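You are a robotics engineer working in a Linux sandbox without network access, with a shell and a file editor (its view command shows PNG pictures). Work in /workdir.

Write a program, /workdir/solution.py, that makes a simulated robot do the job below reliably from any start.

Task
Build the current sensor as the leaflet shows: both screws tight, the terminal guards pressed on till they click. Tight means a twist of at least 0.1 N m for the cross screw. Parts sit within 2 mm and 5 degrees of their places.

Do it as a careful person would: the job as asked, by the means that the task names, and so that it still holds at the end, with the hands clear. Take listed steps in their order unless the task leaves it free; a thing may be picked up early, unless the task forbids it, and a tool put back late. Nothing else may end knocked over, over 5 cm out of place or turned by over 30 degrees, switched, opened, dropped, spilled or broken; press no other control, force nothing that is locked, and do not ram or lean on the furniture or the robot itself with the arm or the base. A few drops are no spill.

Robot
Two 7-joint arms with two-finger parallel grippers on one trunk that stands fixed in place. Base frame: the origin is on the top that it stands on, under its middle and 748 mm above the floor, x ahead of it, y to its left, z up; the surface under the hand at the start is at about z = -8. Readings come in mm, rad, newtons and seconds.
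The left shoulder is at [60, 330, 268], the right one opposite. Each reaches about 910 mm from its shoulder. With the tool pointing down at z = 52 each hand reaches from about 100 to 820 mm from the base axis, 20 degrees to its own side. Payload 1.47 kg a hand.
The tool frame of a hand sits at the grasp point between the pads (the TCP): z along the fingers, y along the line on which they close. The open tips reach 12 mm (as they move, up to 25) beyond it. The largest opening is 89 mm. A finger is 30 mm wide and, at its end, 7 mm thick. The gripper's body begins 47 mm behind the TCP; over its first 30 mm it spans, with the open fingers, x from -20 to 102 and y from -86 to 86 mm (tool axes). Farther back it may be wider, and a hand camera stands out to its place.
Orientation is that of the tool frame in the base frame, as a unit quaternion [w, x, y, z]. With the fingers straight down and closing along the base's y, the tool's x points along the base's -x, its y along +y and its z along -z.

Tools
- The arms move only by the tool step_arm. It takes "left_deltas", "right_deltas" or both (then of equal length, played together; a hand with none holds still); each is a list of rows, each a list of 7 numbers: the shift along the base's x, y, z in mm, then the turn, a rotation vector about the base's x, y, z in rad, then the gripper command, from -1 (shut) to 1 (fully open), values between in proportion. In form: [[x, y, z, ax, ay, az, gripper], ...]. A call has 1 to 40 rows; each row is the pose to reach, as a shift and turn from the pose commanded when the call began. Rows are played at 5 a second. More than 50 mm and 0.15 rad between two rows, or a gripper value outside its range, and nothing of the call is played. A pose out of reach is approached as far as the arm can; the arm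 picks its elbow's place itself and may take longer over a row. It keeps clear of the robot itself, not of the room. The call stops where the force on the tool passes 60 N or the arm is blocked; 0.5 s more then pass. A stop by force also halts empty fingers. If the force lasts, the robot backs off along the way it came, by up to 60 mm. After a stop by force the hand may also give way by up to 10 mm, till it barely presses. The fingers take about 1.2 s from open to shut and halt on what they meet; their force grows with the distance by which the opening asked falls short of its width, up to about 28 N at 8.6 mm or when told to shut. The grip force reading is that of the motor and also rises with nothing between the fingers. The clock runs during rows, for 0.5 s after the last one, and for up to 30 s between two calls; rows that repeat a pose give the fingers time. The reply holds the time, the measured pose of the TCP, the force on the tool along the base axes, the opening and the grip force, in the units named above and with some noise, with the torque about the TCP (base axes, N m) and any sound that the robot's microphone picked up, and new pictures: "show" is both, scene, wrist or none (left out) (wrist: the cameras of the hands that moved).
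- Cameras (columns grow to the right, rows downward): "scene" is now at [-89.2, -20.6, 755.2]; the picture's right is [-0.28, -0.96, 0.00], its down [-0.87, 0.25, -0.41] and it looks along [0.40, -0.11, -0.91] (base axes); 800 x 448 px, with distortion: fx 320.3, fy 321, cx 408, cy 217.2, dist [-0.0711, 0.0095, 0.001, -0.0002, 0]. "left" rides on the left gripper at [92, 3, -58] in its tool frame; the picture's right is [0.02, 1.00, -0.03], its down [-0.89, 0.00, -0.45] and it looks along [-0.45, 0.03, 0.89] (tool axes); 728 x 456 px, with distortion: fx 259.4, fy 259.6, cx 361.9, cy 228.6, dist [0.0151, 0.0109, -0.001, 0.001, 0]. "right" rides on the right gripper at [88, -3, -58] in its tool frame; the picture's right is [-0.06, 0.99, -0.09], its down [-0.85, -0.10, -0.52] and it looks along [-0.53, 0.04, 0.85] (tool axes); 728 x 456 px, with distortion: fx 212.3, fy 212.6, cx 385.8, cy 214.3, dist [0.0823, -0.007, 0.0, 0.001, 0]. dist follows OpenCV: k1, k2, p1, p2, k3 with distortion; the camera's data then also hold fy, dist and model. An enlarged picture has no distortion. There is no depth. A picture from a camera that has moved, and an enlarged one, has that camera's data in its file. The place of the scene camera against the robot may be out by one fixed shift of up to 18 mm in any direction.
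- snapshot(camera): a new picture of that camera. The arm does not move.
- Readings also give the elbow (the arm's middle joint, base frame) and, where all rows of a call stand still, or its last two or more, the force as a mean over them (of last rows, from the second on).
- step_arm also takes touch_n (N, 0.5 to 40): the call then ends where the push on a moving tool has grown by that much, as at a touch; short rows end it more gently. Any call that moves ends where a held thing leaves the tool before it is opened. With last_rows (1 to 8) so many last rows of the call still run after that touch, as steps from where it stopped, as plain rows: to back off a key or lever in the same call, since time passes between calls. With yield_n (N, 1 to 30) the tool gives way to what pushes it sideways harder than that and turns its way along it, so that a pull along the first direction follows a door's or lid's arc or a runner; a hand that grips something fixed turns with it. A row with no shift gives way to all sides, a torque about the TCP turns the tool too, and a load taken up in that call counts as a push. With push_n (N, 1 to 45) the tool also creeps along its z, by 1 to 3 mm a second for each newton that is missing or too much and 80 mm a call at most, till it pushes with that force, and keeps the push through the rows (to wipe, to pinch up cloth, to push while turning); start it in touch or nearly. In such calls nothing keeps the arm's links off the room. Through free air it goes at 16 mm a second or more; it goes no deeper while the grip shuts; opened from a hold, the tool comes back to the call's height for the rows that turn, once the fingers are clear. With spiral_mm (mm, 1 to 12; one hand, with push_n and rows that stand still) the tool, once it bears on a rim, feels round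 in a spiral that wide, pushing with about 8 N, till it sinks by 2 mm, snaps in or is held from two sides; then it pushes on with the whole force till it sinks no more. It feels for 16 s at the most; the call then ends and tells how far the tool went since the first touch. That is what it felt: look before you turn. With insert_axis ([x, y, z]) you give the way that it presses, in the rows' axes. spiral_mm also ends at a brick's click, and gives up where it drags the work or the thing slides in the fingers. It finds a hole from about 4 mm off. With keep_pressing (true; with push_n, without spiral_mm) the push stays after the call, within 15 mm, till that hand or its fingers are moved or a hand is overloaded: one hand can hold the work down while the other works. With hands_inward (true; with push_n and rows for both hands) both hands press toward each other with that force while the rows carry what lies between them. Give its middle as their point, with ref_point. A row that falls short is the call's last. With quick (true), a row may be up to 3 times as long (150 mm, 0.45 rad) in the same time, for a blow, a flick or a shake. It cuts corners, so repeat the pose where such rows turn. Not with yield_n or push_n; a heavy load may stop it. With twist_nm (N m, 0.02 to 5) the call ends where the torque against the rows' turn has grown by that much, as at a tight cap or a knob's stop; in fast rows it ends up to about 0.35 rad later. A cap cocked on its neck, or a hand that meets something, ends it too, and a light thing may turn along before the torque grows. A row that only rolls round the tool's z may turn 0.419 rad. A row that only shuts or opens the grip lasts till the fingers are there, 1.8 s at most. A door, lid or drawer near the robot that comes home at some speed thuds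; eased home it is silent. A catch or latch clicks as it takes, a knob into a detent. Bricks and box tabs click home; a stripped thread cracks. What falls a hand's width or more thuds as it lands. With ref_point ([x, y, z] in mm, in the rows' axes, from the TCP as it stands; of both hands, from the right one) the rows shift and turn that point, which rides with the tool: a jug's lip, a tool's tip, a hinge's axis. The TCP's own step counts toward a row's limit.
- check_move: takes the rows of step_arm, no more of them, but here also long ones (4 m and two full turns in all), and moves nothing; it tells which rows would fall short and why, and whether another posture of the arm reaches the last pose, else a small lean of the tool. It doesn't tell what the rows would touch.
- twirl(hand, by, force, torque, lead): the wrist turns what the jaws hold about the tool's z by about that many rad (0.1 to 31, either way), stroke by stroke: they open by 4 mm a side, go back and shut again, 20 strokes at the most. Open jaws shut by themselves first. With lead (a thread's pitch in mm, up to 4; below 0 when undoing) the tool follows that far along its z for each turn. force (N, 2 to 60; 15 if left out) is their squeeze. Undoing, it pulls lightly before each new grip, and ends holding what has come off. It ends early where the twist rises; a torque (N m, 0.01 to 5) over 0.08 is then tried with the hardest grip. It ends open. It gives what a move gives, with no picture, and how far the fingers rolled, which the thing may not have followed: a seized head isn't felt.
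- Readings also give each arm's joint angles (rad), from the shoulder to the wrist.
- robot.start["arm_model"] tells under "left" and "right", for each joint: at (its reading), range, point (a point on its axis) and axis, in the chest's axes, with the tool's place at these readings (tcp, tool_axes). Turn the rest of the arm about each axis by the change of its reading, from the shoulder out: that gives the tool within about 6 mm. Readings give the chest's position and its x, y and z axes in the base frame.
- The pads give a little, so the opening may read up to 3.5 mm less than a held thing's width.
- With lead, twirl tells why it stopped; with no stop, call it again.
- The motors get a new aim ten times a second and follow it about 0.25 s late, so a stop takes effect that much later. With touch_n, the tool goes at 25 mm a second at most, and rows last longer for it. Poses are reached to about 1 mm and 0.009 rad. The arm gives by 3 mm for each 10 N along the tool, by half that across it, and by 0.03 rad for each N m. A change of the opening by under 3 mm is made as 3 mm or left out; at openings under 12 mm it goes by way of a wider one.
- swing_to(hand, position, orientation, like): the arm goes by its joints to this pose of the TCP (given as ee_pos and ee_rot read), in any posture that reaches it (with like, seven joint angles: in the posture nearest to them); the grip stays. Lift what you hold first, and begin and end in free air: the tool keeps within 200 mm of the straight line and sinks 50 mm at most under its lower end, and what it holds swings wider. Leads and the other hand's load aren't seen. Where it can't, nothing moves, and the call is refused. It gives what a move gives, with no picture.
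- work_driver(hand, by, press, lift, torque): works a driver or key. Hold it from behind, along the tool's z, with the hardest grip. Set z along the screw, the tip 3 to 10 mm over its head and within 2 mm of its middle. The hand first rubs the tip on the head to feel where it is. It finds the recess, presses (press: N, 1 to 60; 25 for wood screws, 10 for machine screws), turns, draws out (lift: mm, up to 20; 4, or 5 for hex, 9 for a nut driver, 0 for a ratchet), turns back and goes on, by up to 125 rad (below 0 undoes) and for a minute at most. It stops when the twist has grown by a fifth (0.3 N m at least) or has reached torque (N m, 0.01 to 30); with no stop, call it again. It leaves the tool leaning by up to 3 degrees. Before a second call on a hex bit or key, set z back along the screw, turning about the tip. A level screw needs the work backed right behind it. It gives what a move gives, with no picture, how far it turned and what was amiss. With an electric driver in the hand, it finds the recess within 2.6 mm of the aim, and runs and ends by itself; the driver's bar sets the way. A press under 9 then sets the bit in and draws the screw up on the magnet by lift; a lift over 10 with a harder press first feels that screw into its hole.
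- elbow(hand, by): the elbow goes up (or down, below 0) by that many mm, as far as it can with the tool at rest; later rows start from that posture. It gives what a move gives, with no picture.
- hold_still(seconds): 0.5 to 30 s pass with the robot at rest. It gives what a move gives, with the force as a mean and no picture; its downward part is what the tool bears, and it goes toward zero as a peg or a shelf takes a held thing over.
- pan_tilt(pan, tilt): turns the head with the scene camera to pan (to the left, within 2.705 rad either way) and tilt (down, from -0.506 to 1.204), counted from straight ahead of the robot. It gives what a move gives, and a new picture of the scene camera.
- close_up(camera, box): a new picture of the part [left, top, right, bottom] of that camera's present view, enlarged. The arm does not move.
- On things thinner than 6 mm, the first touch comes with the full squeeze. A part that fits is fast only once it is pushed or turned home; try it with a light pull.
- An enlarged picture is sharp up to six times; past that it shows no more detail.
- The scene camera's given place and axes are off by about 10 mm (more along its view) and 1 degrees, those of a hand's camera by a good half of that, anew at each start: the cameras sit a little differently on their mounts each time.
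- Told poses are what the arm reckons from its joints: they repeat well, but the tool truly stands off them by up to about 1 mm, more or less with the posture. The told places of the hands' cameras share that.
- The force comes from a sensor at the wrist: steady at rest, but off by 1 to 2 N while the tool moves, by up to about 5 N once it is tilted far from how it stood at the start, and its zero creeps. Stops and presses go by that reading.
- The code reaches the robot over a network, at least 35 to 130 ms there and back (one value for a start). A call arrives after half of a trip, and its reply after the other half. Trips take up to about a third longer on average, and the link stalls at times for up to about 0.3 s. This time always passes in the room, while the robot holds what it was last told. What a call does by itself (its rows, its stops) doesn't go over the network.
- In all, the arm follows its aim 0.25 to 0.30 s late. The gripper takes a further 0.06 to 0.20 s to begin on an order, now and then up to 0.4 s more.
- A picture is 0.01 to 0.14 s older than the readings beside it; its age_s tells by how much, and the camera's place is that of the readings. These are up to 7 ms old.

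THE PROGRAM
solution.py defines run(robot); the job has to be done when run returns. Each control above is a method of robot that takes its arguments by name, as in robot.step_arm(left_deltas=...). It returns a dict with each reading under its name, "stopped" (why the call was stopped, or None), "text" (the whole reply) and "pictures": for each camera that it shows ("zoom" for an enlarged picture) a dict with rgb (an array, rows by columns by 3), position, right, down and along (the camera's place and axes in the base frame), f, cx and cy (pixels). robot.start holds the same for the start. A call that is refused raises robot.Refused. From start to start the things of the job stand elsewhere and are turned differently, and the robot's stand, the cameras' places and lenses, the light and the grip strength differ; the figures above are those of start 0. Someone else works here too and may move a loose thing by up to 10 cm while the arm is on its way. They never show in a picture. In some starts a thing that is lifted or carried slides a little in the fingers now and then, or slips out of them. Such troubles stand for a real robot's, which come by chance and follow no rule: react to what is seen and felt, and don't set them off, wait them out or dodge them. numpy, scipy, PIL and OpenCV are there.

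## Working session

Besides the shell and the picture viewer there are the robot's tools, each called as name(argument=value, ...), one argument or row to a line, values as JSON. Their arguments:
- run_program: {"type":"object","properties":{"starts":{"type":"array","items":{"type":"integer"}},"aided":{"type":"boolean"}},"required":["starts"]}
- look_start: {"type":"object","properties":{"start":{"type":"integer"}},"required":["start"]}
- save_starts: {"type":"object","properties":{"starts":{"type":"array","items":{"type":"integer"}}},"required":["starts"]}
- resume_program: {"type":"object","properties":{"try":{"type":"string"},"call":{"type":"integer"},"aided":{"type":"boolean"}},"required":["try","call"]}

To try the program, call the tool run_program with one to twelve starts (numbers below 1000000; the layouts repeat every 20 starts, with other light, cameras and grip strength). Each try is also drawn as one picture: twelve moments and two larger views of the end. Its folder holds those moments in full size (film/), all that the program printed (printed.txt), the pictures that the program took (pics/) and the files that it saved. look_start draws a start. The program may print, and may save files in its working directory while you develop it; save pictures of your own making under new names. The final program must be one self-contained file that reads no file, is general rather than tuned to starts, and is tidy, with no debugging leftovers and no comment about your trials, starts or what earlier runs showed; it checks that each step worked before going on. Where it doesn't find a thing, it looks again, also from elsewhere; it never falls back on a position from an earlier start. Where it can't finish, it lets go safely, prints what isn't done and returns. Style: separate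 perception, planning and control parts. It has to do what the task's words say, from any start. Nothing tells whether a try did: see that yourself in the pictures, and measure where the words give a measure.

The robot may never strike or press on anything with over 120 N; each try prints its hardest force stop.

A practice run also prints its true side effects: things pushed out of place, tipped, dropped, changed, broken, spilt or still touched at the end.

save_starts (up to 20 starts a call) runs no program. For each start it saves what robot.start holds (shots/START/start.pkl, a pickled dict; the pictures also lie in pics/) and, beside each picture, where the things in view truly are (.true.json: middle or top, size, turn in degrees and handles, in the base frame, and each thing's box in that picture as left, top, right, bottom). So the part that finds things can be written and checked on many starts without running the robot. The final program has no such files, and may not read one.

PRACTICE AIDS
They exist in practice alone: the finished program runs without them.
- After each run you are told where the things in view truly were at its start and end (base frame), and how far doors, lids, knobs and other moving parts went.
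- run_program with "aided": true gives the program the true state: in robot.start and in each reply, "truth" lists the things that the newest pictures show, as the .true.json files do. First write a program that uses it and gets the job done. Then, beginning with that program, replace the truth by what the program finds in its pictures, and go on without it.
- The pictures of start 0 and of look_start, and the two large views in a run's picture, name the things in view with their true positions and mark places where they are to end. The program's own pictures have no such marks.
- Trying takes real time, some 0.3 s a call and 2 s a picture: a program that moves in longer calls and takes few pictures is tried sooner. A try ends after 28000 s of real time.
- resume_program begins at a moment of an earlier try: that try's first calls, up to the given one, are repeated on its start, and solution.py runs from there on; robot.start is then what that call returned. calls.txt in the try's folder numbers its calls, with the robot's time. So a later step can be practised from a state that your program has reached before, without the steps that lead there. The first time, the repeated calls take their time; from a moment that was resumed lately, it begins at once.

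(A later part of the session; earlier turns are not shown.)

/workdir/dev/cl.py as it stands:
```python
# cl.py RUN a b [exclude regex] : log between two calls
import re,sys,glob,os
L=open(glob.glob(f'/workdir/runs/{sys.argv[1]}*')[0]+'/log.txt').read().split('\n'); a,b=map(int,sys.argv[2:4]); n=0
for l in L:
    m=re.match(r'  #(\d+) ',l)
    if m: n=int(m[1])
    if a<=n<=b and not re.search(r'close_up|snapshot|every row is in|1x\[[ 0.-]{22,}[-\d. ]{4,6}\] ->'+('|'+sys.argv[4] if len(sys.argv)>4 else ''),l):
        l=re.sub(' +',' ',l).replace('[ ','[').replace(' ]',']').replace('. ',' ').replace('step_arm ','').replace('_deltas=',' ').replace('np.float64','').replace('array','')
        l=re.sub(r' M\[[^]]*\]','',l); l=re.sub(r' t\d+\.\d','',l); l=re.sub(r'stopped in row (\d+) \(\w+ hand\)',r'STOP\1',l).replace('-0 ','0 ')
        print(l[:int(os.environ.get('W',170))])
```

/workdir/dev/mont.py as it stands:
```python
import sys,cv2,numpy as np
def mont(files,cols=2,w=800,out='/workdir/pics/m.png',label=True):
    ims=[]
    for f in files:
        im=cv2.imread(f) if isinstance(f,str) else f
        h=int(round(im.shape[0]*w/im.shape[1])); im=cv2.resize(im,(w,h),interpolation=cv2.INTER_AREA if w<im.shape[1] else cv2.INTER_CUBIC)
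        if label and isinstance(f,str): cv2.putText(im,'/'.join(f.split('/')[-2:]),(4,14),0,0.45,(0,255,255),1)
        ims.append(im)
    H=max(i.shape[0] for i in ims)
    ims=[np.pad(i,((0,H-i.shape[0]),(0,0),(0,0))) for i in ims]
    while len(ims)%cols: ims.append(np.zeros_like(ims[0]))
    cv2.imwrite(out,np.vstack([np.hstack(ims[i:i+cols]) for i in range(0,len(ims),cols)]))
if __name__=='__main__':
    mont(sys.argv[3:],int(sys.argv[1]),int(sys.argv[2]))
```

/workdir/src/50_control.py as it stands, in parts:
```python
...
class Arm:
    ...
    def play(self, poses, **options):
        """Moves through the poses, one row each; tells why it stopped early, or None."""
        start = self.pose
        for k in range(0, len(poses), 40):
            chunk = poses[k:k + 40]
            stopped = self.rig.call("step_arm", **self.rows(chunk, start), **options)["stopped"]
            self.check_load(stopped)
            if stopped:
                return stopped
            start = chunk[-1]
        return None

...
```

```bash
cd /workdir; W=180 python3 dev/cl.py 033_start124 1196 1447 close_up | cut -c1-180 | grep -v "touch_n=5.0 -> .*g[0-9.]* $"
```

```text
survey 
 bar rack 0.84 [455 172 -1.] 0 
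 board rack 0.91 [316 -273 -2.] 0 
 screw holder 0.57 [243 -38 -0.] 0 
 screwdriver 0.73 [486 -150 8.] 90 
 terminal guard 0.72 [150 -263 -0.] 0
plans [None] cpu 67
make way terminal guard [150.16 -263.18 -0.16] 6.964575674381405
 #1217 right 2x[0 0 0 0 0 0 -0.47] -> [309.7, -410.3, 320.0] F[0.0, 0.2, 0.1] g24.1 
 #1219 right 16x[-176 229 -204 -0.44 0.36 1.73 -0.47] -> [133.3, -181.5, 115.9] F[-0.1, 0.0, 0.4] g24.1 
 #1222 right 1x[44 9 5 0 0 0 -0.47] -> [177.9, -172.6, 121.1] F[0.3, 0.1, 0.2] g24.1 
 #1225 right 2x[-88 -18 0 0 0 0 -0.47] -> [90.0, -190.2, 121.0] F[0.5, -0.1, 0.0] g24.1 
anyhow (0.64, (2.46), ([150.82, -263.25, -7.76]), 0) (0.64, (2.41), ([150.82, -263.24, -7.76]), 0)
look terminal guard 0.64 [150.82 -263.25 -7.76] [0.66 -0.07 -0.71] 0 views 3
plan right 6.9 hold [32.61 0 29.03] [-0.48 0 -0.88] open 10 to [320 -440 -7.05] [0 0 1.] 8
 #1229 right 5x[52 -25 -69 0 0 0 -0.47] -> [141.5, -216.0, 52.3] F[0.2, -0.2, 0.4] g24.1 
check 0.78 [0.35 -0.48 0.]
 #1234 right 1x[1 -3 -4 0 0 0 -0.47] touch_n=5.0 -> [145.5, -231.1, 22.4] F[0.5, 0.1, 1.0] g24.1 STOP1: TOUCH
at grasp [-0.51 -0.61 -1.13]
 #1235 right 2x[0 0 0 0 0 0 -1.] -> [145.4, -231.1, 22.4] F[0.0, 0.0, 1.1] g14.0 
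 #1236 right 3x[-3 14 26 0 0 0 -1.] -> [142.0, -217.2, 48.4] F[0.1, -0.2, 0.1] g14.0 
 #1238 right 16x[197 -196 4 0 0 -0.8 -1.] -> [339.4, -413.5, 52.2] F[0.6, 0.4, -0.2] g14.0 
 #1239 right 1x[-1 0 -16 0 0 0 -1.] touch_n=3.0 -> [338.9, -412.6, 36.2] F[0.1, 0.4, -0.1] g14.0 
 #1240 right 1x[0 -1 -10 0 0 0 -1.] touch_n=3.0 -> [338.4, -414.1, 26.7] F[0.3, 0.2, 0.2] g14.0 
 #1241 right 1x[0 1 -9 0 0 0 -1.] touch_n=3.0 -> [337.9, -413.6, 22.8] F[0.1, 0.2, 0.9] g14.0 STOP1: TOUCH
laid down terminal guard [338.69 -413.28 21.98] [0.79 0.32 -0.82]
 #1242 right 2x[0 0 0 0 0 0 -0.47] -> [337.9, -413.7, 22.7] F[0.2, -0.2, 0.3] g24.1 
 #1243 right 3x[10 14 41 0 0 0 -0.47] -> [348.9, -399.8, 63.6] F[-0.2, 0.5, 0.1] g24.1 
plans [('right', 2.5, [319.0, -441.0, -0.0])] cpu 87
 #1245 right 6x[-30 -41 72 0.41 -0.29 0 -0.47] -> [318.3, -440.9, 135.8] F[-0.2, 0.4, 0.5] g24.1 
 #1248 right 1x[37 -26 5 0 0 0 -0.47] -> [355.5, -467.0, 140.3] F[0.1, 0.3, 0.1] g24.1 
 #1251 right 2x[-74 52 0 0 0 0 -0.47] -> [281.9, -414.7, 139.9] F[-0.2, -0.1, 0.1] g24.1 
anyhow (0.52, (2.35), ([319.82, -439.43, -7.89]), 0) (0.53, (2.3), ([319.82, -439.42, -7.9]), 0)
look terminal guard 0.52 [319.82 -439.43 -7.89] [0.85 1.35 -0.85] 0 views 3
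plan right 2.5 hold [0 0 34.73] [0 0 -1.] open 10 to [404.73 -56.1 26.06] [0 0 1.] 10
 #1255 right 17x[38 -25 -79 0 0 -0.01 -0.47] -> [319.3, -440.4, 61.3] F[-0.1, 0.2, 0.1] g24.1 
check 0.72 [-0.04 -0.43 0.]
at grasp [0.38 -0.25 0.74]
 #1262 right 2x[0 0 0 0 0 0 -1.] -> [319.7, -439.7, 26.6] F[0.0, 0.0, 0.9] g13.2 
 #1263 right 4x[0 0 30 0 0 0 -1.] -> [319.1, -439.7, 57.0] F[-0.2, 0.0, -0.2] g13.2 
 #1265 right 22x[86 384 46 0 0 0.52 -1.] -> [405.3, -55.6, 102.6] F[0.3, -0.1, 0.2] g13.2 
slid? 0.5924826230644804 0.6965524934673558
held 0.59 [-0.52 0.34 0.24] [3 -20 -11.] at [-0.54 0.34 34.73]
base 0.68 [0.26 0.1 -0.06] 1
slid? 0.6294897347010872 0.7006267079566972
held 0.63 [0.08 -0.23 0.46] [7 -3 -2.] at [-0.46 0.11 35.19]
base 0.68 [-0.17 -0.14 -0.24] -1
crept False [0.02 0.07 0.65]
slid? 0.6959486090387726 0.7313832715598745
held 0.7 [-0.58 -0.09 0.28] [8 -11 2.] at [-1.04 0.02 35.48]
 #1280 right 2x[0 0 0 0 0 0 -0.62] -> [404.1, -56.4, 59.9] F[0.6, -0.3, 3.2] g16.8 
 #1281 right 6x[0 0 60 0 0 0 -0.62] -> [403.6, -56.4, 120.4] F[0.0, 0.3, 0.1] g17.1 
 #1282 right 2x[0 0 0 0 0 0 -1.] -> [403.7, -56.5, 120.1] F[0.0, 0.1, 0.1] g0.0 
 #1284 right 3x[3 0 -24 -0.02 0.01 0.01 -1.] -> [406.8, -56.7, 95.6] F[-0.3, 0.5, 0.5] g0.0 
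base 0.77 [-0.29 -0.15 0.29] -4
 #1287 right 1x[-1 0 -25 0 0 0 -1.] touch_n=3.0 -> [405.2, -57.0, 70.6] F[0.1, 0.0, 0.3] g0.0 
 #1288 right 1x[1 0 -8 0 0 0 -1.] touch_n=3.0 -> [406.6, -57.1, 62.7] F[0.0, 0.3, 0.8] g0.0 
 #1289 right 1x[-1 1 -9 0 0 0 -1.] touch_n=3.0 -> [405.5, -55.9, 53.2] F[0.4, 0.0, 0.3] g0.0 
guard height False -3.6333921677254963
guard pressed -3.6333921677254963 [0.4 0 0.3]
 #1290 right 5x[0 0 50 0 0 0 -1.] -> [404.8, -55.6, 103.2] F[-0.5, 0.4, -0.2] g0.0 
TROUBLE Trouble('the terminal guard does not sit in its place') ['fit_part', 'press_home'] call 1290
===== terminal guard call 1290 real 452
plans [None] cpu 99
make way terminal guard [404.51 -56.41 25.69] None
make way None [362.55 -51.06 0.23] None
make way None [361.43 -51.92 21.2] None
make way hood [361.43 -51.92 32.42] None
make way board [361.43 -51.92 42.75] None
make way bar [361.43 -51.92 16.85] None
make way bar [356.85 -95.95 16.85] None
make way bar [366.02 -7.89 16.85] None
make way core [361.43 -51.92 19.76] None
make way screwdriver [486.46 -150.28 7.65] None
make way sensing block [361.43 -51.92 25.88] None
make way terminal guard [318.36 -47.44 25.69] None
make way core [356.85 -95.95 19.76] None
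make way core [366.02 -7.89 19.76] None
make way sensing block [356.85 -95.95 25.88] None
make way sensing block [366.02 -7.89 25.88] None
base 0.73 [-0.02 0.2 -0.03] -1
neighbour screwdriver 0.6 [0.2 1.68 2.45]
 #1295 right 1x[45 -5 5 0 0 0 -1.] -> [450.0, -60.5, 108.5] F[-0.5, 0.2, 0.2] g0.0 
 #1298 right 2x[-89 10 0 0 0 0 -1.] -> [361.9, -50.5, 108.7] F[-0.2, 0.6, 0.4] g0.0 
anyhow (0.32, (1.92), ([407.67, -60.37, 15.24]), 3) (0.49, (1.84), ([428.49, -18.02, -4.28]), 9)
look terminal guard 0.32 [407.67 -60.37 15.24] [3.16 -3.96 -3.56] 3 views 3
TROUBLE Lost('the terminal guard is not where it seemed to be') ['fit_part', 'fetch', 'make_way', 'make_sure_of'] call 1300
===== terminal guard call 1300 real 474
 #1301 right 2x[0 0 50 0 0 0 -1.] -> [361.8, -51.0, 159.1] F[0.1, 0.3, 0.2] g0.0 
 #1302 swing_to hand=right position=[310 -410 320.] like=[0.92 -1.13 -0.65 2.35 -0.6 1.79 0.46] -> [310.7, -409.3, 319.6] F[-0.1, 0.2, 0.2] g0.0 [0.85 -1.09 -0.64 2.36 -0.56 1.74 0
survey 
 bar rack 0.84 [455 172 -1.] 0 
 board rack 0.92 [316 -273 -2.] 0 
 screw holder 0.57 [243 -38 -0.] 0 
 screwdriver 0.73 [487 -150 8.] 90 
 terminal guard 0.73 [473 -60 -0.] 90
plans [None] cpu 118
make way terminal guard [472.57 -60.04 -0.18] 10.660677383977767
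 #1324 left 2x[0 0 0 0 0 0 -0.46] -> [309.9, 409.8, 319.9] F[-0.3, -0.2, 0.6] g24.1 
 #1326 left 26x[192 -369 -204 -0.32 0.43 1.25 -0.46] -> [501.7, 41.4, 115.9] F[-0.3, -0.3, 0.9] g24.1 
neighbour screwdriver 0.72 [-0.67 0.71 0.51]
 #1330 left 1x[43 -13 5 0 0 0 -0.46] -> [544.4, 27.0, 121.1] F[-0.5, -0.7, 0.8] g24.1 
 #1333 left 2x[-86 26 0 0 0 0 -0.46] -> [458.1, 53.6, 121.0] F[0.2, -0.3, 1.0] g24.1 
anyhow (0.76, (2.51), ([476.13, -62.18, 1.39]), 91) (0.66, (2.36), ([469.3 , -61.68, -5.9]), 1)
look terminal guard 0.76 [476.13 -62.18 1.39] [-3.05 -0.2 1.56] 91 views 3
plan left 10.7 hold [-52.49 20.13 6.89] [0.48 -0.88 0.] open 10 to [326.64 178.16 50.01] [-1 0 0.] 12
 #1337 left 5x[29 -47 -68 -0.01 -0.02 0.02 -0.46] -> [487.5, 6.6, 53.4] F[-0.1, -0.3, 1.4] g24.1 
check 0.86 [0.16 -0.04 0.]
at grasp [-0.69 -0.6 -1.66]
 #1344 left 2x[0 0 0 0 0 0 -1.] -> [483.4, -9.9, 23.4] F[-0.1, 0.4, 4.9] g13.7 
 #1345 left 3x[3 14 26 0 0 0 -1.] -> [485.6, 3.8, 47.2] F[0.2, -0.4, 0.7] g13.7 
 #1347 left 22x[-171 157 85 1.51 -0.4 0.01 -1.] -> [314.3, 161.3, 131.4] F[-1.2, 0.2, -0.3] g13.7 
 #1348 left 1x[0 -1 -15 0 0 0 -1.] touch_n=3.0 -> [314.3, 159.8, 116.9] F[-1.3, -0.4, -0.2] g13.7 
 #1349 left 1x[0 1 -10 0 0 0 -1.] touch_n=3.0 -> [314.9, 161.2, 107.5] F[-0.9, -0.4, -0.2] g13.7 
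 #1350 left 1x[0 -1 -9 0 0 0 -1.] touch_n=3.0 -> [314.7, 161.0, 104.7] F[-0.9, -0.9, 0.5] g13.7 STOP1: TOUCH
laid down terminal guard [314.61 160.61 102.49] [-0.09 -0.39 -2.21]
 #1351 left 2x[0 0 0 0 0 0 -0.46] -> [314.7, 161.0, 104.7] F[-0.9, -0.5, -0.3] g24.1 
 #1352 left 3x[-8 -29 27 0 0 0 -0.46] -> [306.7, 131.0, 131.9] F[-1.2, -0.1, -0.5] g24.1 
plans [None] cpu 137
make way terminal guard [320.33 182.09 50.01] 4.54429130070059
 #1353 left 1x[0 0 25 0 0 0 -0.46] -> [307.0, 131.7, 156.6] F[-1.0, -0.5, 0.0] g24.1 
 #1354 swing_to hand=left position=[310 410 320.] like=[0.92 -1.13 -0.65 2.35 -0.6 1.79 0.46] -> [309.6, 410.5, 320.0] F[-0.1, -0.8, 0.4] g24.1 [0.97 -1.17 -0.66 2.34 -0.62 1.82 0.
 #1355 right 2x[0 0 0 0 0 0 -0.47] -> [309.5, -410.5, 319.5] F[0.1, 0.4, 0.1] g24.1 
 #1357 right 23x[-56 611 -142 -0.72 0.09 2.79 -0.47] -> [253.4, 201.3, 177.8] F[-0.6, 0.3, 0.9] g24.1 
neighbour bar rack 0.78 [0.16 -0.89 0.12]
 #1361 right 1x[12 43 5 0 0 0 -0.47] -> [265.9, 244.4, 182.3] F[-0.2, 0.4, 0.5] g24.1 
 #1364 right 2x[-24 -86 0 0 0 0 -0.47] -> [240.2, 157.4, 181.4] F[-1.4, -0.1, 0.2] g24.1 
anyhow (0.59, (2.39), ([325.93, 181.52, 50.57]), 90) (0.59, (2.36), ([325.93, 181.52, 50.57]), 90)
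look terminal guard 0.59 [325.93 181.52 50.57] [-1.03 1.26 0.56] 90 views 3
plan right 4.5 hold [-32.41 0 24.67] [0.88 0 -0.48] open 10 to [320 180 -7.05] [0 0 1.] 10
 #1368 right 5x[45 35 -69 0 0 -0.01 -0.47] -> [287.1, 192.5, 113.3] F[-0.2, 0.1, 0.3] g24.1 
check 0.83 [1.22 -0.36 0.]
at grasp [-0.36 0.43 0.08]
 #1375 right 2x[0 0 0 0 0 0 -1.] -> [303.9, 187.9, 82.9] F[-0.4, 0.3, 0.8] g14.0 
 #1376 right 4x[-14 4 26 0 0 0 -1.] -> [289.2, 191.8, 108.8] F[-0.2, 0.3, 0.1] g14.0 
 #1378 right 14x[62 -21 -61 0.45 1.51 0.01 -1.] -> [351.8, 170.6, 47.7] F[0.1, 0.3, -0.1] g14.0 
 #1379 right 1x[-1 0 -16 0 0 0 -1.] touch_n=3.0 -> [350.1, 170.9, 31.8] F[0.1, 0.3, 0.0] g14.0 
 #1380 right 1x[1 0 -10 0 0 0 -1.] touch_n=3.0 -> [351.5, 170.7, 20.9] F[0.0, 0.4, 0.3] g14.0 
 #1381 right 1x[0 0 -7 0 0 0 -1.] touch_n=3.0 -> [351.8, 170.5, 18.2] F[-0.1, -0.1, 0.8] g14.0 STOP1: TOUCH
laid down terminal guard [351.13 171 17.63] [-0.67 0.5 -0.57]
 #1382 right 2x[0 0 0 0 0 0 -0.47] -> [351.8, 170.5, 18.2] F[0.2, 0.3, 0.2] g24.1 
 #1383 right 3x[29 -9 27 0 0 0 -0.47] -> [380.4, 162.0, 44.5] F[-0.1, -0.1, 0.0] g24.1 
plans [('left', 3.1, [321.0, 180.0, -0.0])] cpu 156
 #1384 right 3x[0 0 75 0 0 0 -0.47] -> [380.3, 161.9, 120.3] F[0.2, 0.5, 0.1] g24.1 
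 #1385 swing_to hand=right position=[310 -410 320.] like=[0.92 -1.13 -0.65 2.35 -0.6 1.79 0.46] -> [310.1, -409.8, 320.2] F[0.2, 0.3, 0.3] g24.1 [0.85 -1.09 -0.64 2.35 -0.56 1.75 0
 #1386 left 2x[0 0 0 0 0 0 -0.47] -> [309.8, 410.2, 320.0] F[-0.2, -0.5, 0.6] g24.1 
 #1387 swing_to hand=left position=[320.7 179.51 135.56] like=[1.27 -0.6 -0.76 2.73 -0.51 0.94 -2.5] -> [320.6, 179.4, 135.8] F[-0.2, -0.3, 0.4] g24.1 [1.26 -0.6 -0.75 2.73 -0.49 0
 #1393 left 1x[13 43 5 0 0 0 -0.47] -> [333.7, 223.4, 140.5] F[-0.8, -0.6, 0.4] g24.1 
 #1396 left 2x[-26 -87 0 0 0 0 -0.47] -> [307.5, 136.8, 140.5] F[0.0, -0.3, 0.5] g24.1 
anyhow (0.55, (2.37), ([322.64, 179.76, -7.25]), 0) (0.55, (2.32), ([322.59, 179.77, -7.21]), 0)
look terminal guard 0.55 [322.64 179.76 -7.25] [1.94 0.25 -0.2] 0 views 3
plan left 3.4 hold [0 0 34.73] [0 0 -1.] open 10 to [404.48 -56.26 26.02] [0 0 1.] 12
 #1400 left 5x[15 44 -78 0 0 -0.11 -0.47] -> [322.3, 179.9, 62.8] F[-0.1, -0.5, 0.4] g24.1 
check 0.59 [-0.09 -0.8 0.]
at grasp [0.14 0.06 0.18]
 #1407 left 2x[0 0 0 0 0 0 -1.] -> [322.5, 178.9, 27.5] F[0.0, -0.4, 0.4] g12.9 
 #1408 left 4x[0 0 30 0 0 0 -1.] -> [323.2, 178.1, 57.9] F[-0.2, -0.6, 0.2] g12.9 
 #1410 left 17x[81 -234 45 0 0 1.86 -1.] -> [404.0, -56.2, 102.4] F[-0.4, -0.4, 0.5] g12.9 
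slid? 0.6929854373950164 0.7375596025444191
held 0.69 [-0.1 -0.1 0.44] [0 -7 -2.] at [-0.07 -0.1 35.19]
base 0.66 [-1.05 0.72 0.29] -2
slid? 0.6983817210432247 0.7703254172229586
held 0.7 [-0.33 0 0.49] [0 -9 1.] at [-0.4 -0.11 35.68]
base 0.62 [-0.16 -0.24 -0.32] -1
crept False [-0.73 -0.26 -0.33]
held 0.78 [0.04 -0.22 0.2] [0 -2 0.] at [-0.36 -0.32 35.88]
 #1425 left 2x[0 0 0 0 0 0 -0.62] -> [403.7, -55.8, 61.2] F[0.5, 0.0, 3.4] g17.6 
 #1426 left 6x[0 0 60 0 0 0 -0.62] -> [402.7, -55.8, 119.3] F[-0.1, -0.5, 0.0] g16.8 
 #1427 left 2x[0 0 50 0 0 0 -0.62] -> [403.0, -54.9, 169.2] F[-0.6, -0.2, 0.2] g16.8 
 #1428 swing_to hand=left position=[310 410 320.] like=[0.92 -1.13 -0.65 2.35 -0.6 1.79 0.46] -> [310.1, 410.8, 319.8] F[-0.3, -0.8, 0.6] g16.8 [0.85 -1.09 -0.64 2.35 -0.56 1.75 0.
 #1429 right 2x[0 0 0 0 0 0 -1.] -> [310.2, -409.9, 320.1] F[0.0, 0.4, 0.3] g0.0 
 #1431 right 24x[95 354 -223 0 0 1.47 -1.] -> [405.2, -56.0, 97.2] F[0.0, 0.3, 0.3] g0.0 
base 0.74 [1.09 -0.5 -0.05] 3
 #1434 right 1x[1 0 -26 0 0 0 -1.] touch_n=3.0 -> [406.4, -56.6, 70.5] F[0.2, 0.2, 0.4] g0.0 
 #1435 right 1x[-1 0 -8 0 0 0 -1.] touch_n=3.0 -> [404.9, -56.5, 62.7] F[-0.1, 0.5, 0.4] g0.0 
 #1436 right 1x[1 0 -9 0 0 0 -1.] touch_n=3.0 -> [406.1, -56.3, 53.8] F[0.2, 0.2, 0.3] g0.0 
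guard height False -2.927909675557757
guard pressed -2.927909675557757 [0.2 0.2 0.3]
 #1437 right 5x[0 0 50 0 0 0 -1.] -> [406.2, -55.5, 103.9] F[-0.2, 0.4, -0.1] g0.0 
TROUBLE Trouble('the terminal guard does not sit in its place') ['fit_part', 'press_home'] call 1437
===== terminal guard call 1437 real 681
plans [None] cpu 166
make way terminal guard [404.36 -56.29 25.58] None
make way None [362.55 -51.06 0.23] None
make way None [361.29 -51.74 21.09] None
make way hood [361.29 -51.74 32.31] None
make way board [361.29 -51.74 42.64] None
make way bar [361.29 -51.74 16.74] None
make way bar [356.64 -95.76 16.74] None
make way bar [365.94 -7.72 16.74] None
make way screwdriver [485.63 -149.53 8.35] None
make way core [361.29 -51.74 19.66] None
make way sensing block [361.29 -51.74 25.77] None
make way terminal guard [318.22 -47.19 25.58] None
make way core [356.64 -95.76 19.66] None
make way core [365.94 -7.72 19.66] None
make way sensing block [365.94 -7.72 25.77] None
make way sensing block [356.64 -95.76 25.77] None
base 0.75 [0.17 0.13 0.15] 0
neighbour screwdriver 0.55 [1.29 7.3 0.68]
 #1442 right 1x[45 -5 5 0 0 0 -1.] -> [451.0, -61.2, 108.5] F[0.2, 0.0, 0.1] g0.0 
 #1445 right 2x[-89 10 0 0 0 0 -1.] -> [361.7, -50.6, 108.6] F[0.2, 0.3, 0.5] g0.0 
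anyhow (0.34, (1.98), ([407.99, -60.23, 15.29]), 2) (0.66, (1.74), ([429.56, -28.53, 1.23]), 108)
look terminal guard 0.34 [407.99 -60.23 15.29] [3.63 -3.94 -3.41] 2 views 3
TROUBLE Lost('the terminal guard is not where it seemed to be') ['fit_part', 'fetch', 'make_way', 'make_sure_of'] call 1447
===== terminal guard call 1447 real 704
```

```bash
cd /workdir && ls runs/033_start124/pics | sed -n '1,400p' | tr '\n' ' ' | cut -c1-600; echo; grep -n "close_up\|snapshot" runs/033_start124/log.txt | awk '{n++; print n, $2}' | grep -E "#(1279|1286|1424|1433|1157|1166)$"; sed -n '/def guard_shape/,/^def screw/p;/def hand_boxes/,/^def /p;/def hood_shape/,/^def /p' src/16_models.py; sed -n 1,12p src/16_models.py
```

```text
1040_zoom.json 1040_zoom.png 1048_zoom.json 1048_zoom.png 1049_zoom.json 1049_zoom.png 1052_zoom.json 1052_zoom.png 1055_zoom.json 1055_zoom.png 1059_zoom.json 1059_zoom.png 1072_zoom.json 1072_zoom.png 1073_zoom.json 1073_zoom.png 1086_zoom.json 1086_zoom.png 1093_zoom.json 1093_zoom.png 1094_zoom.json 1094_zoom.png 1097_zoom.json 1097_zoom.png 1098_zoom.json 1098_zoom.png 1101_zoom.json 1101_zoom.png 1102_zoom.json 1102_zoom.png 1107_zoom.json 1107_zoom.png 1108_zoom.json 1108_zoom.png 1115_zoom.json 1115_zoom.png 1121_zoom.json 1121_zoom.png 1122_zoom.json 1122_zoom.png 1125_zoom.json 1125_

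56 #1157
57 #1166
95 #1279
96 #1286
142 #1424
143 #1433
def hood_shape():
    s = Shape(2.5)
    x, y = 80.83, 26.5
    s.prism(rectangle(x, y), HOOD_HEIGHT - HOOD_WALL, HOOD_HEIGHT, "t")
    s.circle(0, CONNECTOR_Y, HOOD_HEIGHT, 8.34)
    for k in SIGNS:
        s.circle(k * SCREW_X, 0, HOOD_HEIGHT, 3.27)
        s.prism(rectangle(x, HOOD_WALL / 2, 0, k * (y - HOOD_WALL / 2)), 0, HOOD_HEIGHT, "")
        s.prism(rectangle(8.7, y, k * (x - 8.7)), HOOD_HEIGHT - HOOD_PAD, HOOD_HEIGHT, "")
        s.line((-x, k * y, 0), (x, k * y, 0))
        for j in SIGNS:
            s.line((j * x, k * y, 0), (j * x, k * y, HOOD_HEIGHT))
    return s


def guard_shape():
def guard_shape():
    s = Shape(1.5)
    s.prism(rectangle(54.8, 6.6), 9.45, GUARD_HEIGHT)
    s.prism(rectangle(54.8, 6.6, chamfer=1.9), 0, 9.45, "b")
    for x in (-PITCH, 0, PITCH):
        s.circle(x, 0, 0, 3.25)
    return s


def screw_shape():
def hand_boxes(gap):
    """The gripper as boxes in the tool frame: finger plates, their backs, links, body and camera."""
    tip, boxes = tip_reach(gap), []
    for x, y, z in (((-16, 16), (0, 7), (tip - 40, tip)), ((-8, 8), (7, 13.5), (tip - 40, tip - 8)),
                    ((-15, 15), (1, 34), (-50, tip - 41))):
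        boxes += [(x, sorted(k * (gap / 2 + v) for v in y), z) for k in SIGNS]
    width = 62 + 0.27 * gap
    return boxes + [((-22, 22), (-54, 54), (-80, -47)), ((-10, 10), (-width, width), (-90, -40)),
                    ((-40, 40), (-50, 50), (-165, -80)), ((66, 104), (-20, 20), (-96, -56))]


@functools.lru_cache(None)
def hand_shape(gap):
SIGNS = (-1, 1)

# Sizes at scale 1. The base's x runs along it, its y toward the two pins, its z up from its underside.
PITCH, STUD_Y, PIN, SCREW_X = 42.52, 41.6, (21.26, 14.18), 70.4
FLOOR_Z, PEDESTAL_Z, STUD_Z, LEDGE_Z, TOWER_Z = 3.8, 10.45, 23.16, 28.3, 32.43
BAR_THICKNESS, GUARD_HEIGHT, HOOD_HEIGHT, HOOD_WALL, HOOD_PAD = 3.75, 13.23, 21.6, 2.84, 5.65
CONNECTOR_Y, CONNECTOR_RADIUS = -7.55, 7.0
HEAD_RADIUS, HEAD_HEIGHT, SHANK, SHAFT = 5.15, 3.8, 11.33, 92.0
PLATE_THICKNESS = 10.0
FULL_GAP = 88.8
```

```bash
cd /workdir && ls runs/033_start124/pics/*.png | wc -l; grep -c "close_up\|snapshot" runs/033_start124/log.txt; F=($(ls runs/033_start124/pics/*.png | sort -V)); python3 dev/mont.py 3 520 ${F[55]} ${F[56]} ${F[94]} ${F[95]} ${F[141]} ${F[142]}; grep -E "#(1155|1158|1159|127[5-9]|128[01]|142[0-6]) " runs/033_start124/log.txt | grep -v close_up | sed 's/step_arm//' | cut -c1-200
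```

```text
149
148
  #1155 t1634.9  left_deltas=1x[ 0. -0. -1.  0. -0. -0. -1.] touch_n=5.0 -> [318.7, -33.2, 63.0] F[0.3, 0.0, 1.0] M[0.01, 0.02, -0.03] g12.9  
  #1158 t1637.1  left_deltas=2x[ 0.    0.    0.    0.    0.    0.   -0.62] -> [318.8, -33.2, 63.1] F[-0.1, -0.1, 0.5] M[-0.03, -0.01, -0.02] g16.8  
  #1159 t1638.8  left_deltas=5x[ 0.    0.   60.    0.    0.    0.   -0.62] -> [318.1, -33.0, 123.0] F[0.1, 0.3, 0.5] M[-0.09, 0.02, -0.02] g16.8  
  #1275 t1799.1  right_deltas=1x[-0.  0. -1. -0. -0. -0. -1.] touch_n=5.0 -> [404.6, -56.8, 64.5] F[-0.1, -0.1, -0.2] M[0.01, 0.01, 0.01] g13.2  
  #1276 t1800.0  right_deltas=1x[-0.  0. -3. -0. -0. -0. -1.] touch_n=5.0 -> [404.9, -56.6, 61.4] F[0.1, -0.1, 0.2] M[0.01, 0.05, 0.02] g13.2  
  #1277 t1800.9  right_deltas=1x[-1.  0. -2. -0. -0. -0. -1.] touch_n=5.0 -> [404.3, -56.4, 60.3] F[0.9, -0.6, 2.1] M[-0.14, -0.06, 0.07] g13.2  
  #1278 t1801.7  right_deltas=1x[ 0.  0.  0.  0.  0.  0. -1.] -> [404.1, -56.3, 60.1] F[1.9, -0.2, 2.9] M[-0.13, -0.07, 0.11] g13.2  
  #1280 t1803.7  right_deltas=2x[ 0.    0.    0.    0.    0.    0.   -0.62] -> [404.1, -56.4, 59.9] F[0.6, -0.3, 3.2] M[-0.01, 0.08, 0.02] g16.8  
  #1281 t1805.5  right_deltas=6x[ 0.    0.   60.    0.    0.    0.   -0.62] -> [403.6, -56.4, 120.4] F[0.0, 0.3, 0.1] M[-0.04, 0.02, 0.01] g17.1  
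  #1420 t1999.5  left_deltas=1x[ 0.    1.   -3.    0.    0.   -0.01 -1.  ] touch_n=5.0 -> [402.6, -55.5, 64.8] F[-0.2, -0.6, 0.5] M[0.05, -0.03, -0.03] g12.9  
  #1421 t2000.3  left_deltas=1x[ 1. -0. -3.  0.  0.  0. -1.] touch_n=5.0 -> [403.9, -55.4, 62.2] F[0.1, 0.0, 0.7] M[-0.04, -0.01, -0.02] g12.9  
  #1422 t2001.2  left_deltas=1x[-1. -0. -2.  0.  0.  0. -1.] touch_n=5.0 -> [403.9, -55.5, 62.0] F[0.1, -0.1, 4.1] M[0.22, -0.04, -0.04] g12.9  
  #1423 t2002.0  left_deltas=1x[ 0.  0.  0.  0.  0.  0. -1.] -> [403.9, -55.5, 62.0] F[0.1, 0.5, 4.1] M[0.14, -0.05, -0.04] g12.9  
  #1425 t2003.5  left_deltas=2x[ 0.    0.    0.    0.    0.    0.   -0.62] -> [403.7, -55.8, 61.2] F[0.5, 0.0, 3.4] M[0.12, -0.03, -0.05] g17.6  
  #1426 t2005.4  left_deltas=6x[ 0.    0.   60.    0.    0.    0.   -0.62] -> [402.7, -55.8, 119.3] F[-0.1, -0.5, 0.0] M[0.02, -0.03, -0.02] g16.8  
```

View /workdir/pics/m.png

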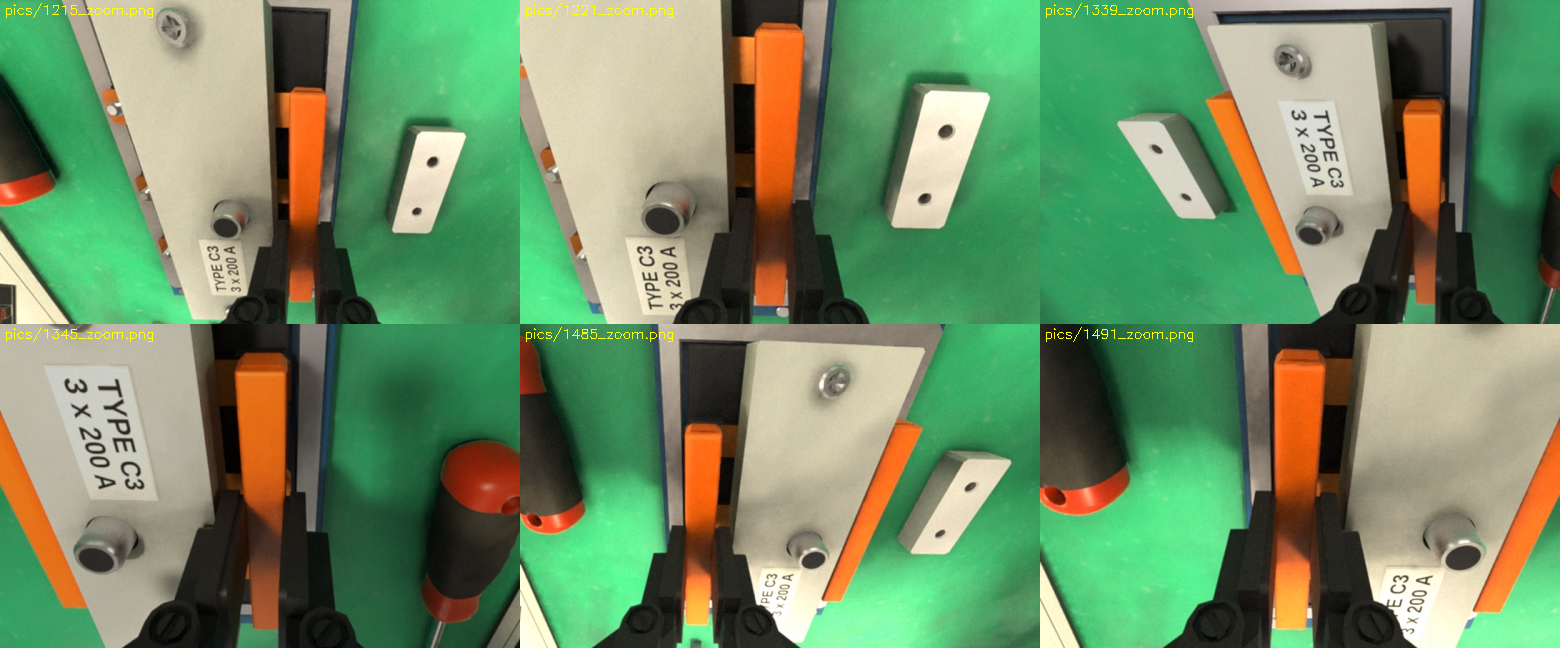

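```bash
cd /workdir && F=($(ls runs/033_start124/pics/*.png | sort -V)); python3 dev/mont.py 3 520 ${F[57]} ${F[96]} ${F[99]} ${F[143]} ${F[146]} ${F[147]}
```

```text
(no output)
```

View /workdir/pics/m.png

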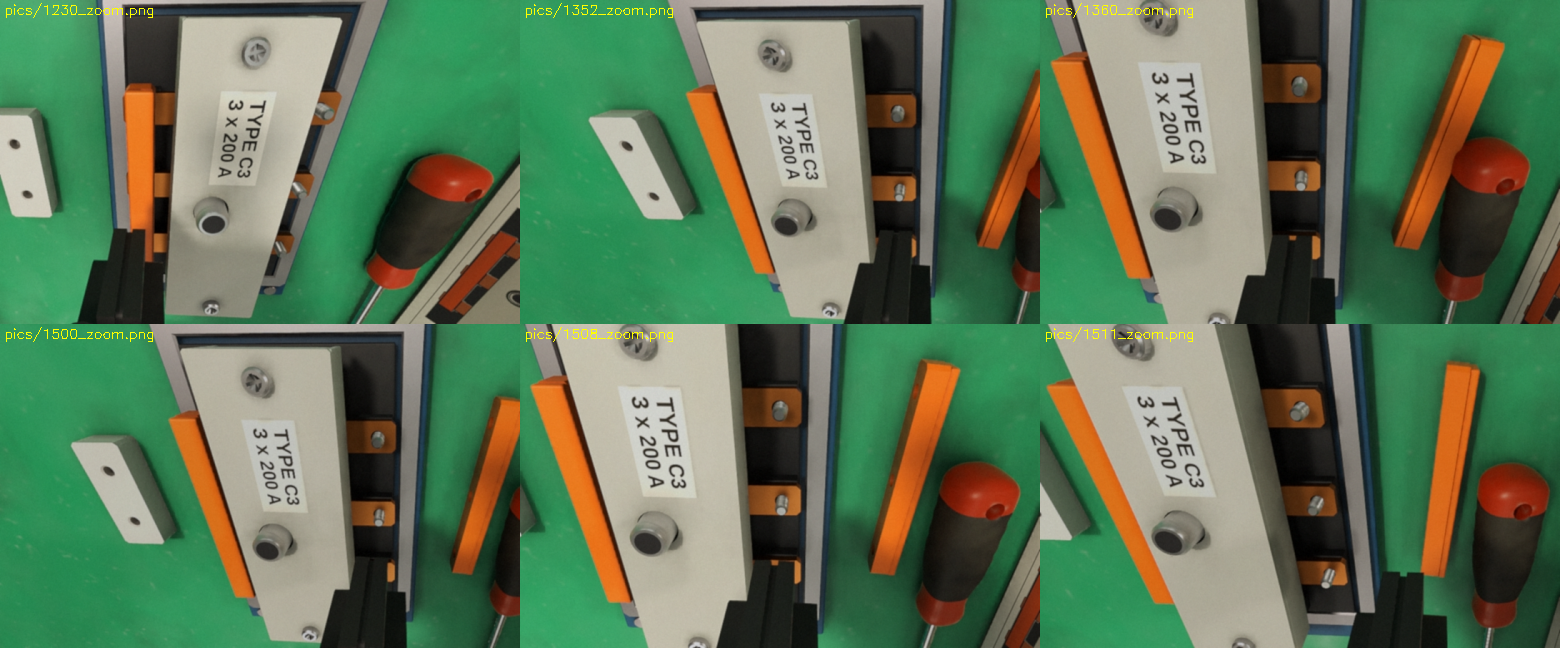

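```bash
cd /workdir && cat dev/olib.py; sed -n '/^def base_shape/,/^def core_shape/p;/^def bar_shape/,/^def block/p' src/16_models.py; cat src/15_shape.py
```

```text
import pickle,os,sys,glob,time
sys.path.insert(0,'/workdir/dev')
for f in sorted(glob.glob('/workdir/src/[0-9]*.py')): exec(compile(open(f).read(),f,'exec'))
from mont import mont
np.set_printoptions(precision=2,suppress=True,linewidth=200)
def campose(p): 
    U,_,V=np.linalg.svd(np.stack([p['right'],p['down'],p['along']],1)); return pose(p['position'],U@V)
def load(run):
    S=pickle.load(open(glob.glob(f'/workdir/runs/{run}*/shots.pkl')[0],'rb')); out=[]
    for p in S:
        q=Picture(p,campose(p),p['cam']); q.d=p; q.told=q.camera.copy(); q.label=p['name']; out.append(q)
    return out
def ortho(p,T,hx,hy,res=4,grid=10,gamma=1):
    xs=np.arange(-hx*res,hx*res+1)/res; ys=-np.arange(-hy*res,hy*res+1)/res
    G=np.stack([*np.meshgrid(xs,ys),np.zeros((len(ys),len(xs)))],-1)
    im=p.colours(apply(T,G))[:,:,::-1]; im=(255*(im/255.)**gamma).astype(np.uint8).copy()
    if grid:
        o=im.copy()
        for v in range(-int(hx//grid)*grid,int(hx)+1,grid):
            u=int((v+hx)*res); cv2.line(o,(u,0),(u,im.shape[0]),(0,255,255),1)
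        for v in range(-int(hy//grid)*grid,int(hy)+1,grid):
            u=int((hy-v)*res); cv2.line(o,(0,u),(im.shape[1],u),(0,255,255),1)
        im=cv2.addWeighted(im,0.75,o,0.25,0)
        for v in range(-int(hx//grid)*grid,int(hx)+1,grid): cv2.putText(im,str(v),(int((v+hx)*res)-8,10),0,0.33,(0,0,255),1)
        for v in range(-int(hy//grid)*grid,int(hy)+1,grid): cv2.putText(im,str(v),(0,int((hy-v)*res)+3),0,0.33,(0,0,255),1)
    return im
def draw(p,items,up=2,gamma=1,screens=()):
    im=cv2.resize((255*(p.rgb[:,:,::-1]/255.)**gamma).astype(np.uint8),None,fx=up,fy=up,interpolation=cv2.INTER_CUBIC)
    for k,(sh,T) in enumerate(items):
        P,_=visible_edges(p,sh,T,screens)
        for u in p.project(apply(T,P)): cv2.circle(im,tuple(np.round(((u+0.5)*up-0.5)*16).astype(int)),20,[(0,0,255),(0,255,255),(255,0,255),(255,255,0)][k%4],-1,cv2.LINE_AA,4)
    return im
def unpack(d):
    p=Picture(dict(d,rgb=cv2.imread(d['rgb'])[:,:,::-1].copy() if isinstance(d['rgb'],str) else cv2.imdecode(d['rgb'],1)),d['camera'].copy(),d['name']); p.screens=[(hand_shape(g),T) for g,T in d['hands']]; p.d=d; return p
log=print
def make_world(st):
    world=World(); world.__dict__.update(st.get('more',{})); world.table=st['table']; world.resize(st['scale'])
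    if 'backdrop' in st: world.backdrop.__dict__.update(st['backdrop'])
    for i,(k,d) in enumerate(st['things']):
        if i>1: kind=next(x for x in KINDS if x.name==k); world.things.append(Thing(kind,world.shape(kind),None))
        world.things[i].__dict__.update(d)
    return world
def offline(run,n=None):
    fs=sorted(glob.glob(f'/workdir/runs/{run}*/state_*'),key=lambda f:int(f.split('_')[-1][:-4])); f=fs[1] if n is None else min(fs,key=lambda f:abs(int(f.split('_')[-1][:-4])-n))
    st=pickle.load(open(f,'rb')); world=make_world(st)
    class R: start=st['start']
    rig=Rig(R,world)
    for c,(t,e) in zip((rig.scene,*[a.camera for a in rig.arms]),st['cams']): c.told,c.error=t,e
    return rig,world
def base_shape():
    s = Shape(2.5)
    s.prism(rectangle(81.2, 49.08), 0, FLOOR_Z, "t")
    for x in (-PITCH, 0, PITCH):
        s.loop(lifted(rectangle(17.05, 10.73, x), 7.93))
        s.loop(lifted(rectangle(15.3, 8.75, x), 7.93))
        for k in SIGNS:
            s.prism(rectangle(8.34, 7.89, x, k * 40.21), FLOOR_Z, PEDESTAL_Z, "ts")
            s.cylinder(x, k * STUD_Y, PEDESTAL_Z + 4, STUD_Z - 1, 2.82, edges="s")
            s.circle(x, k * STUD_Y, STUD_Z, 1.89)
    for k in SIGNS:
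        s.cylinder(k * PIN[0], PIN[1], FLOOR_Z, LEDGE_Z, 3.73)
        s.cylinder(k * PIN[0], PIN[1], LEDGE_Z, 33.0, 1.86, edges="s")
        s.prism(rectangle(7.12, 23.26, k * SCREW_X, 0, 1.9), FLOOR_Z, TOWER_Z, "ts")
        s.prism(rectangle(1.79, 20.69, k * 61.48), FLOOR_Z, LEDGE_Z, "ts")
        s.circle(k * SCREW_X, 0, TOWER_Z - 0.6, 2.9)
    return s


def fixture_shape():
    """The blue plate with its frame; the origin lies on the plate, under the base."""
    s = Shape(4.0)
    x, y = 87.55, 53.45
    s.prism(rectangle(x + 24.5, y + 12.5), -PLATE_THICKNESS, 0, "t")
    s.loop(lifted(rectangle(x, y), 4.55))
    s.loop(lifted(rectangle(x + 8.82, y + 8.82, chamfer=3.08), 4.55))
    for k in SIGNS:
        s.prism(rectangle(4.4, y + 5.7, k * (x + 4.41)), 0, 4.55, "")
        s.prism(rectangle(x + 5.7, 4.4, 0, k * (y + 4.41)), 0, 4.55, "")
        for j in SIGNS:
            s.cylinder(k * (x + 16.79), j * (y + 0.67), 0, 2.62, 4.38, edges="t")
    return s


def core_shape():
def bar_shape():
    s = Shape(1.5)
    s.prism(rectangle(50.17, 7.64, chamfer=1.9), 0, BAR_THICKNESS, "tb")
    for k in SIGNS:
        for z in (0, BAR_THICKNESS):
            s.circle(k * STUD_Y, 0, z, 3.1)
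    return s


def block_shape():
# ----------------------------------------------------------------------------------------------
# Models of the things
# ----------------------------------------------------------------------------------------------

class Shape:
    """A rigid thing as convex solids, with samples of the edges that a camera can see on it."""

    def __init__(self, spacing=2.0, fringe=-0.06, roughness=0.25):
        self.spacing, self.fringe, self.roughness = spacing, fringe, roughness
        self.points, self.tangents = np.zeros((0, 3)), np.zeros((0, 3))
        self.rounds = np.zeros((0, 4))
        self.solids, self.corners = [], []

    def _fractions(self, length, least=1):
        n = max(least, int(length / self.spacing + 0.371))
        return (np.arange(n) + 0.5) / n

    def _add(self, points, tangents):
        self.points = np.vstack([self.points, points])
        self.tangents = np.vstack([self.tangents, np.broadcast_to(tangents, points.shape)])

    def line(self, a, b):
        a, b = np.array(a, float), np.array(b, float)
        self._add(a + self._fractions(norm(b - a))[:, None] * (b - a), unit(b - a))

    def loop(self, corners):
        for a, b in zip(corners, np.roll(corners, 1, 0)):
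            self.line(a, b)

    def circle(self, x, y, z, radius):
        angles = 2 * np.pi * self._fractions(2 * np.pi * radius, 12)
        ring = np.stack([np.cos(angles), np.sin(angles), 0 * angles], 1)
        self._add((x, y, z) + radius * ring, np.cross(EZ, ring))

    def solid(self, corners):
        corners = np.array(corners, float)
        self.solids.append(np.unique(ConvexHull(corners).equations.round(6), axis=0))
        self.corners.append(corners)

    def prism(self, outline, low, high, edges="tbs"):
        """An upright solid; edges names those that show: t(op), b(ottom), s(ides)."""
        bottom, top = lifted(outline, low), lifted(outline, high)
        self.solid([*bottom, *top])
        if "t" in edges:
            self.loop(top)
        if "b" in edges:
            self.loop(bottom)
        if "s" in edges:
            for a, b in zip(bottom, top):
                self.line(a, b)

    def cylinder(self, x, y, low, high, radius, top_radius=None, edges="ts"):
        top_radius = radius if top_radius is None else top_radius
        self.solid([*lifted(disc(x, y, radius), low), *lifted(disc(x, y, top_radius), high)])
        if "t" in edges:
            self.circle(x, y, high, top_radius)
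        if "b" in edges:
            self.circle(x, y, low, radius)
        if "s" in edges:
            a, b = np.array([x, y, low, radius]), np.array([x, y, high, top_radius])
            self.rounds = np.vstack([self.rounds, a + self._fractions(high - low, 2)[:, None] * (b - a)])

    def scaled(self, scale):
        shape = Shape(self.spacing, self.fringe, self.roughness)
        shape.points, shape.tangents, shape.rounds = self.points * scale, self.tangents, self.rounds * scale
        shape.solids = [planes * (1, 1, 1, scale) for planes in self.solids]
        shape.corners = [corners * scale for corners in self.corners]
        return shape

    def joined(self, other, shift):
        """This shape together with another one, which is shifted against it."""
        shape = self.scaled(1.0)
        shape._add(other.points + shift, other.tangents)
        for corners in other.corners:
            shape.solid(corners + shift)
        return shape

    def bounds(self):
        corners = np.vstack(self.corners)
        return np.array([corners.min(0), corners.max(0)])

    @property
    def box(self):
        return np.array(box_corners(*self.bounds.T))

    def edges(self, eye):
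        """Edge samples and their tangents, with the outlines of round parts as seen from eye."""
        centres, radii = self.rounds[:, :3], self.rounds[:, 3:]
        side = radii * unit(np.cross(EZ, eye - centres))
        return (np.vstack([self.points, centres + side, centres - side]),
                np.vstack([self.tangents, np.tile(EZ, (2 * len(centres), 1))]))

    def hides(self, points, eye, grown):
        """Which points lie behind the solids, grown by so many mm, as seen from eye."""
        hidden = np.zeros(len(points), bool)
        for planes in self.solids:
            far = planes[:, :3] @ eye + planes[:, 3] - grown
            if far.max() < 0:
                continue
            near = points @ planes[:, :3].T + planes[:, 3] - grown
            crossing = near / np.where(np.abs(near - far) < 1e-9, 1e-9, near - far)
            enters = np.where(near > 0, np.where(far > 0, 2, crossing), 0).max(1)
            leaves = np.where((far > 0) & (near <= 0), crossing, 1).min(1)
            hidden |= enters < leaves
        return hidden

    def distance(self, points):
        """About how far points lie outside the solids (below 0: inside)."""
        return np.min([(points @ planes[:, :3].T + planes[:, 3]).max(-1) for planes in self.solids], 0)


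def lifted(outline, z):
    return np.array([(x, y, z) for x, y in outline], float)


def disc(x, y, radius):
    return [(x + radius * np.cos(a), y + radius * np.sin(a)) for a in np.arange(12) * np.pi / 6]


def rectangle(half_x, half_y, x=0.0, y=0.0, chamfer=0.0):
    corners = []
    for k, (sx, sy) in enumerate(((1, 1), (-1, 1), (-1, -1), (1, -1))):
        pair = [(x + sx * half_x, y + sy * (half_y - chamfer)), (x + sx * (half_x - chamfer), y + sy * half_y)]
        corners += pair[::-1 if k % 2 else 1] if chamfer else pair[:1]
    return corners
```

```bash
cd /workdir && sed -n '/^class Fit/,$p' src/20_picture.py | head -120; grep -n "^def \|^class " src/20_picture.py
```

```text
class Fit:
    """A pose found in pictures, with the share of the model's edges that they confirm.

    The merit compares fits to the same pictures: one that explains more edges counts for more.
    """

    def __init__(self, T, share, samples):
        self.pose, self.support, self.merit = T, share, share + 0.25 * np.log(samples + 1)


def likeliest(fits):
    return max(fits, key=lambda fit: fit.merit)


def support(sightings, points, tolerance):
    """The share of the edges that the pictures confirm; edges of rare directions count for more."""
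    trust = np.concatenate([s.match(s.moved(p), tolerance)[1] for s, p in zip(sightings, points)])
    bins = []
    for k, s in enumerate(sightings):
        directions = (s.normals @ (1, 1j)) ** 2
        bins.append(4 * k + np.round(np.angle(directions * directions.sum().conjugate()) / QUARTER).astype(int) % 4)
    bins = np.concatenate(bins)
    weights = (np.bincount(bins)[bins] + 8.0) ** -0.5
    return float(trust @ weights / max(weights.sum(), 4))


def fit_pose(pictures, shape, prior, sigma, reach=2.0, screens=(), frame=None):
    """Refines a pose; sigma tells how far it may be off along and about the axes of frame (else: of the base)."""
    frame = pose(apply(prior, shape.bounds.mean(0))) if frame is None else frame
    inside, x = inverse(frame) @ prior, np.zeros(6)
    while True:
        sightings = [Sighting(p, shape, nudged(frame, x) @ inside, reach, screens) for p in pictures]

        def model(x):
            return [apply(inverse(s.picture.camera) @ nudged(frame, x) @ inside, s.points) for s in sightings]

        x = settle(sightings, model, x, np.asarray(sigma, float), reach / 3)
        if reach <= 0.6:
            break
        reach = max(reach * 0.55, 0.6)
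    return Fit(nudged(frame, x) @ inside, support(sightings, model(x), shape.roughness), sum(len(s.points) for s in sightings))


def edge_scores(picture, shape, T, offsets, spread, screens=()):
    """How well the shape's edges match the picture when they are shifted by each of these pixel offsets."""
    points, normals = visible_edges(picture, shape, T, screens)
    if len(points) < 12:
        return np.zeros(len(offsets))
    thin = len(points) // 250 + 1
    pixels, offsets = np.round(picture.project(apply(T, points[::thin]))).astype(int), np.round(offsets).astype(int)
    bins = np.round(np.arctan2(normals[::thin, 1], normals[::thin, 0]) / np.pi * Picture.DIRECTIONS).astype(int)
    columns, rows = (np.clip(pixels[:, k, None] + offsets[:, k], 0, picture.size[k] - 1) for k in (0, 1))
    return picture.edge_maps(spread)[bins[:, None] % Picture.DIRECTIONS, rows, columns].mean(0)


def best_shift(picture, shape, T, reach, screens=(), spread=2):
    """Slides the shape's edges over the picture: the best score and the pose, at the same height, that gives it."""
    n = int(np.ceil(reach * picture.density(T[:3, 3]) / spread))
    offsets = spread * np.mgrid[-n:n + 1, -n:n + 1].reshape(2, -1).T
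    scores = edge_scores(picture, shape, T, offsets, spread, screens)
    pixel = picture.project(T[:3, 3]) + offsets[scores.argmax()] * scores.any()
    return float(scores.max()), pose(picture.at_height(pixel, T[2, 3]), T[:3, :3])


def best_place(pictures, shape, T, reach, depth):
    """Slides a shape across the first picture, then along that ray in the others: the best score and its pose."""
    spreads = [p.spread(T[:3, 3], 1.3) for p in pictures]
    score, T = best_shift(pictures[0], shape, T, reach, spread=spreads[0])
    middle = apply(T, shape.bounds.mean(0))
    shifts = np.outer(np.arange(-depth, depth + 1), unit(middle - pictures[0].eye))
    scores = np.full(len(shifts), score)
    for picture, spread in zip(pictures[1:], spreads[1:]):
        scores += edge_scores(picture, shape, T, picture.project(middle + shifts) - picture.project(middle), spread)
    return scores.max() / len(pictures), shifted(T, shifts[scores.argmax()])
5:class Picture:
101:def pieced(tiles, whole):
119:def lookup(image, pixels):
128:def unscreened(picture, points, screens=()):
137:def visible_edges(picture, shape, T, screens=()):
149:def edge_candidates(picture, pixels, normals, reach, count=4):
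168:class Sighting:
191:def settle(sightings, model, x, sigma, tolerance):
216:def nudged(T, x):
221:class Fit:
231:def likeliest(fits):
235:def support(sightings, points, tolerance):
247:def fit_pose(pictures, shape, prior, sigma, reach=2.0, screens=(), frame=None):
264:def edge_scores(picture, shape, T, offsets, spread, screens=()):
276:def best_shift(picture, shape, T, reach, screens=(), spread=2):
285:def best_place(pictures, shape, T, reach, depth):
```

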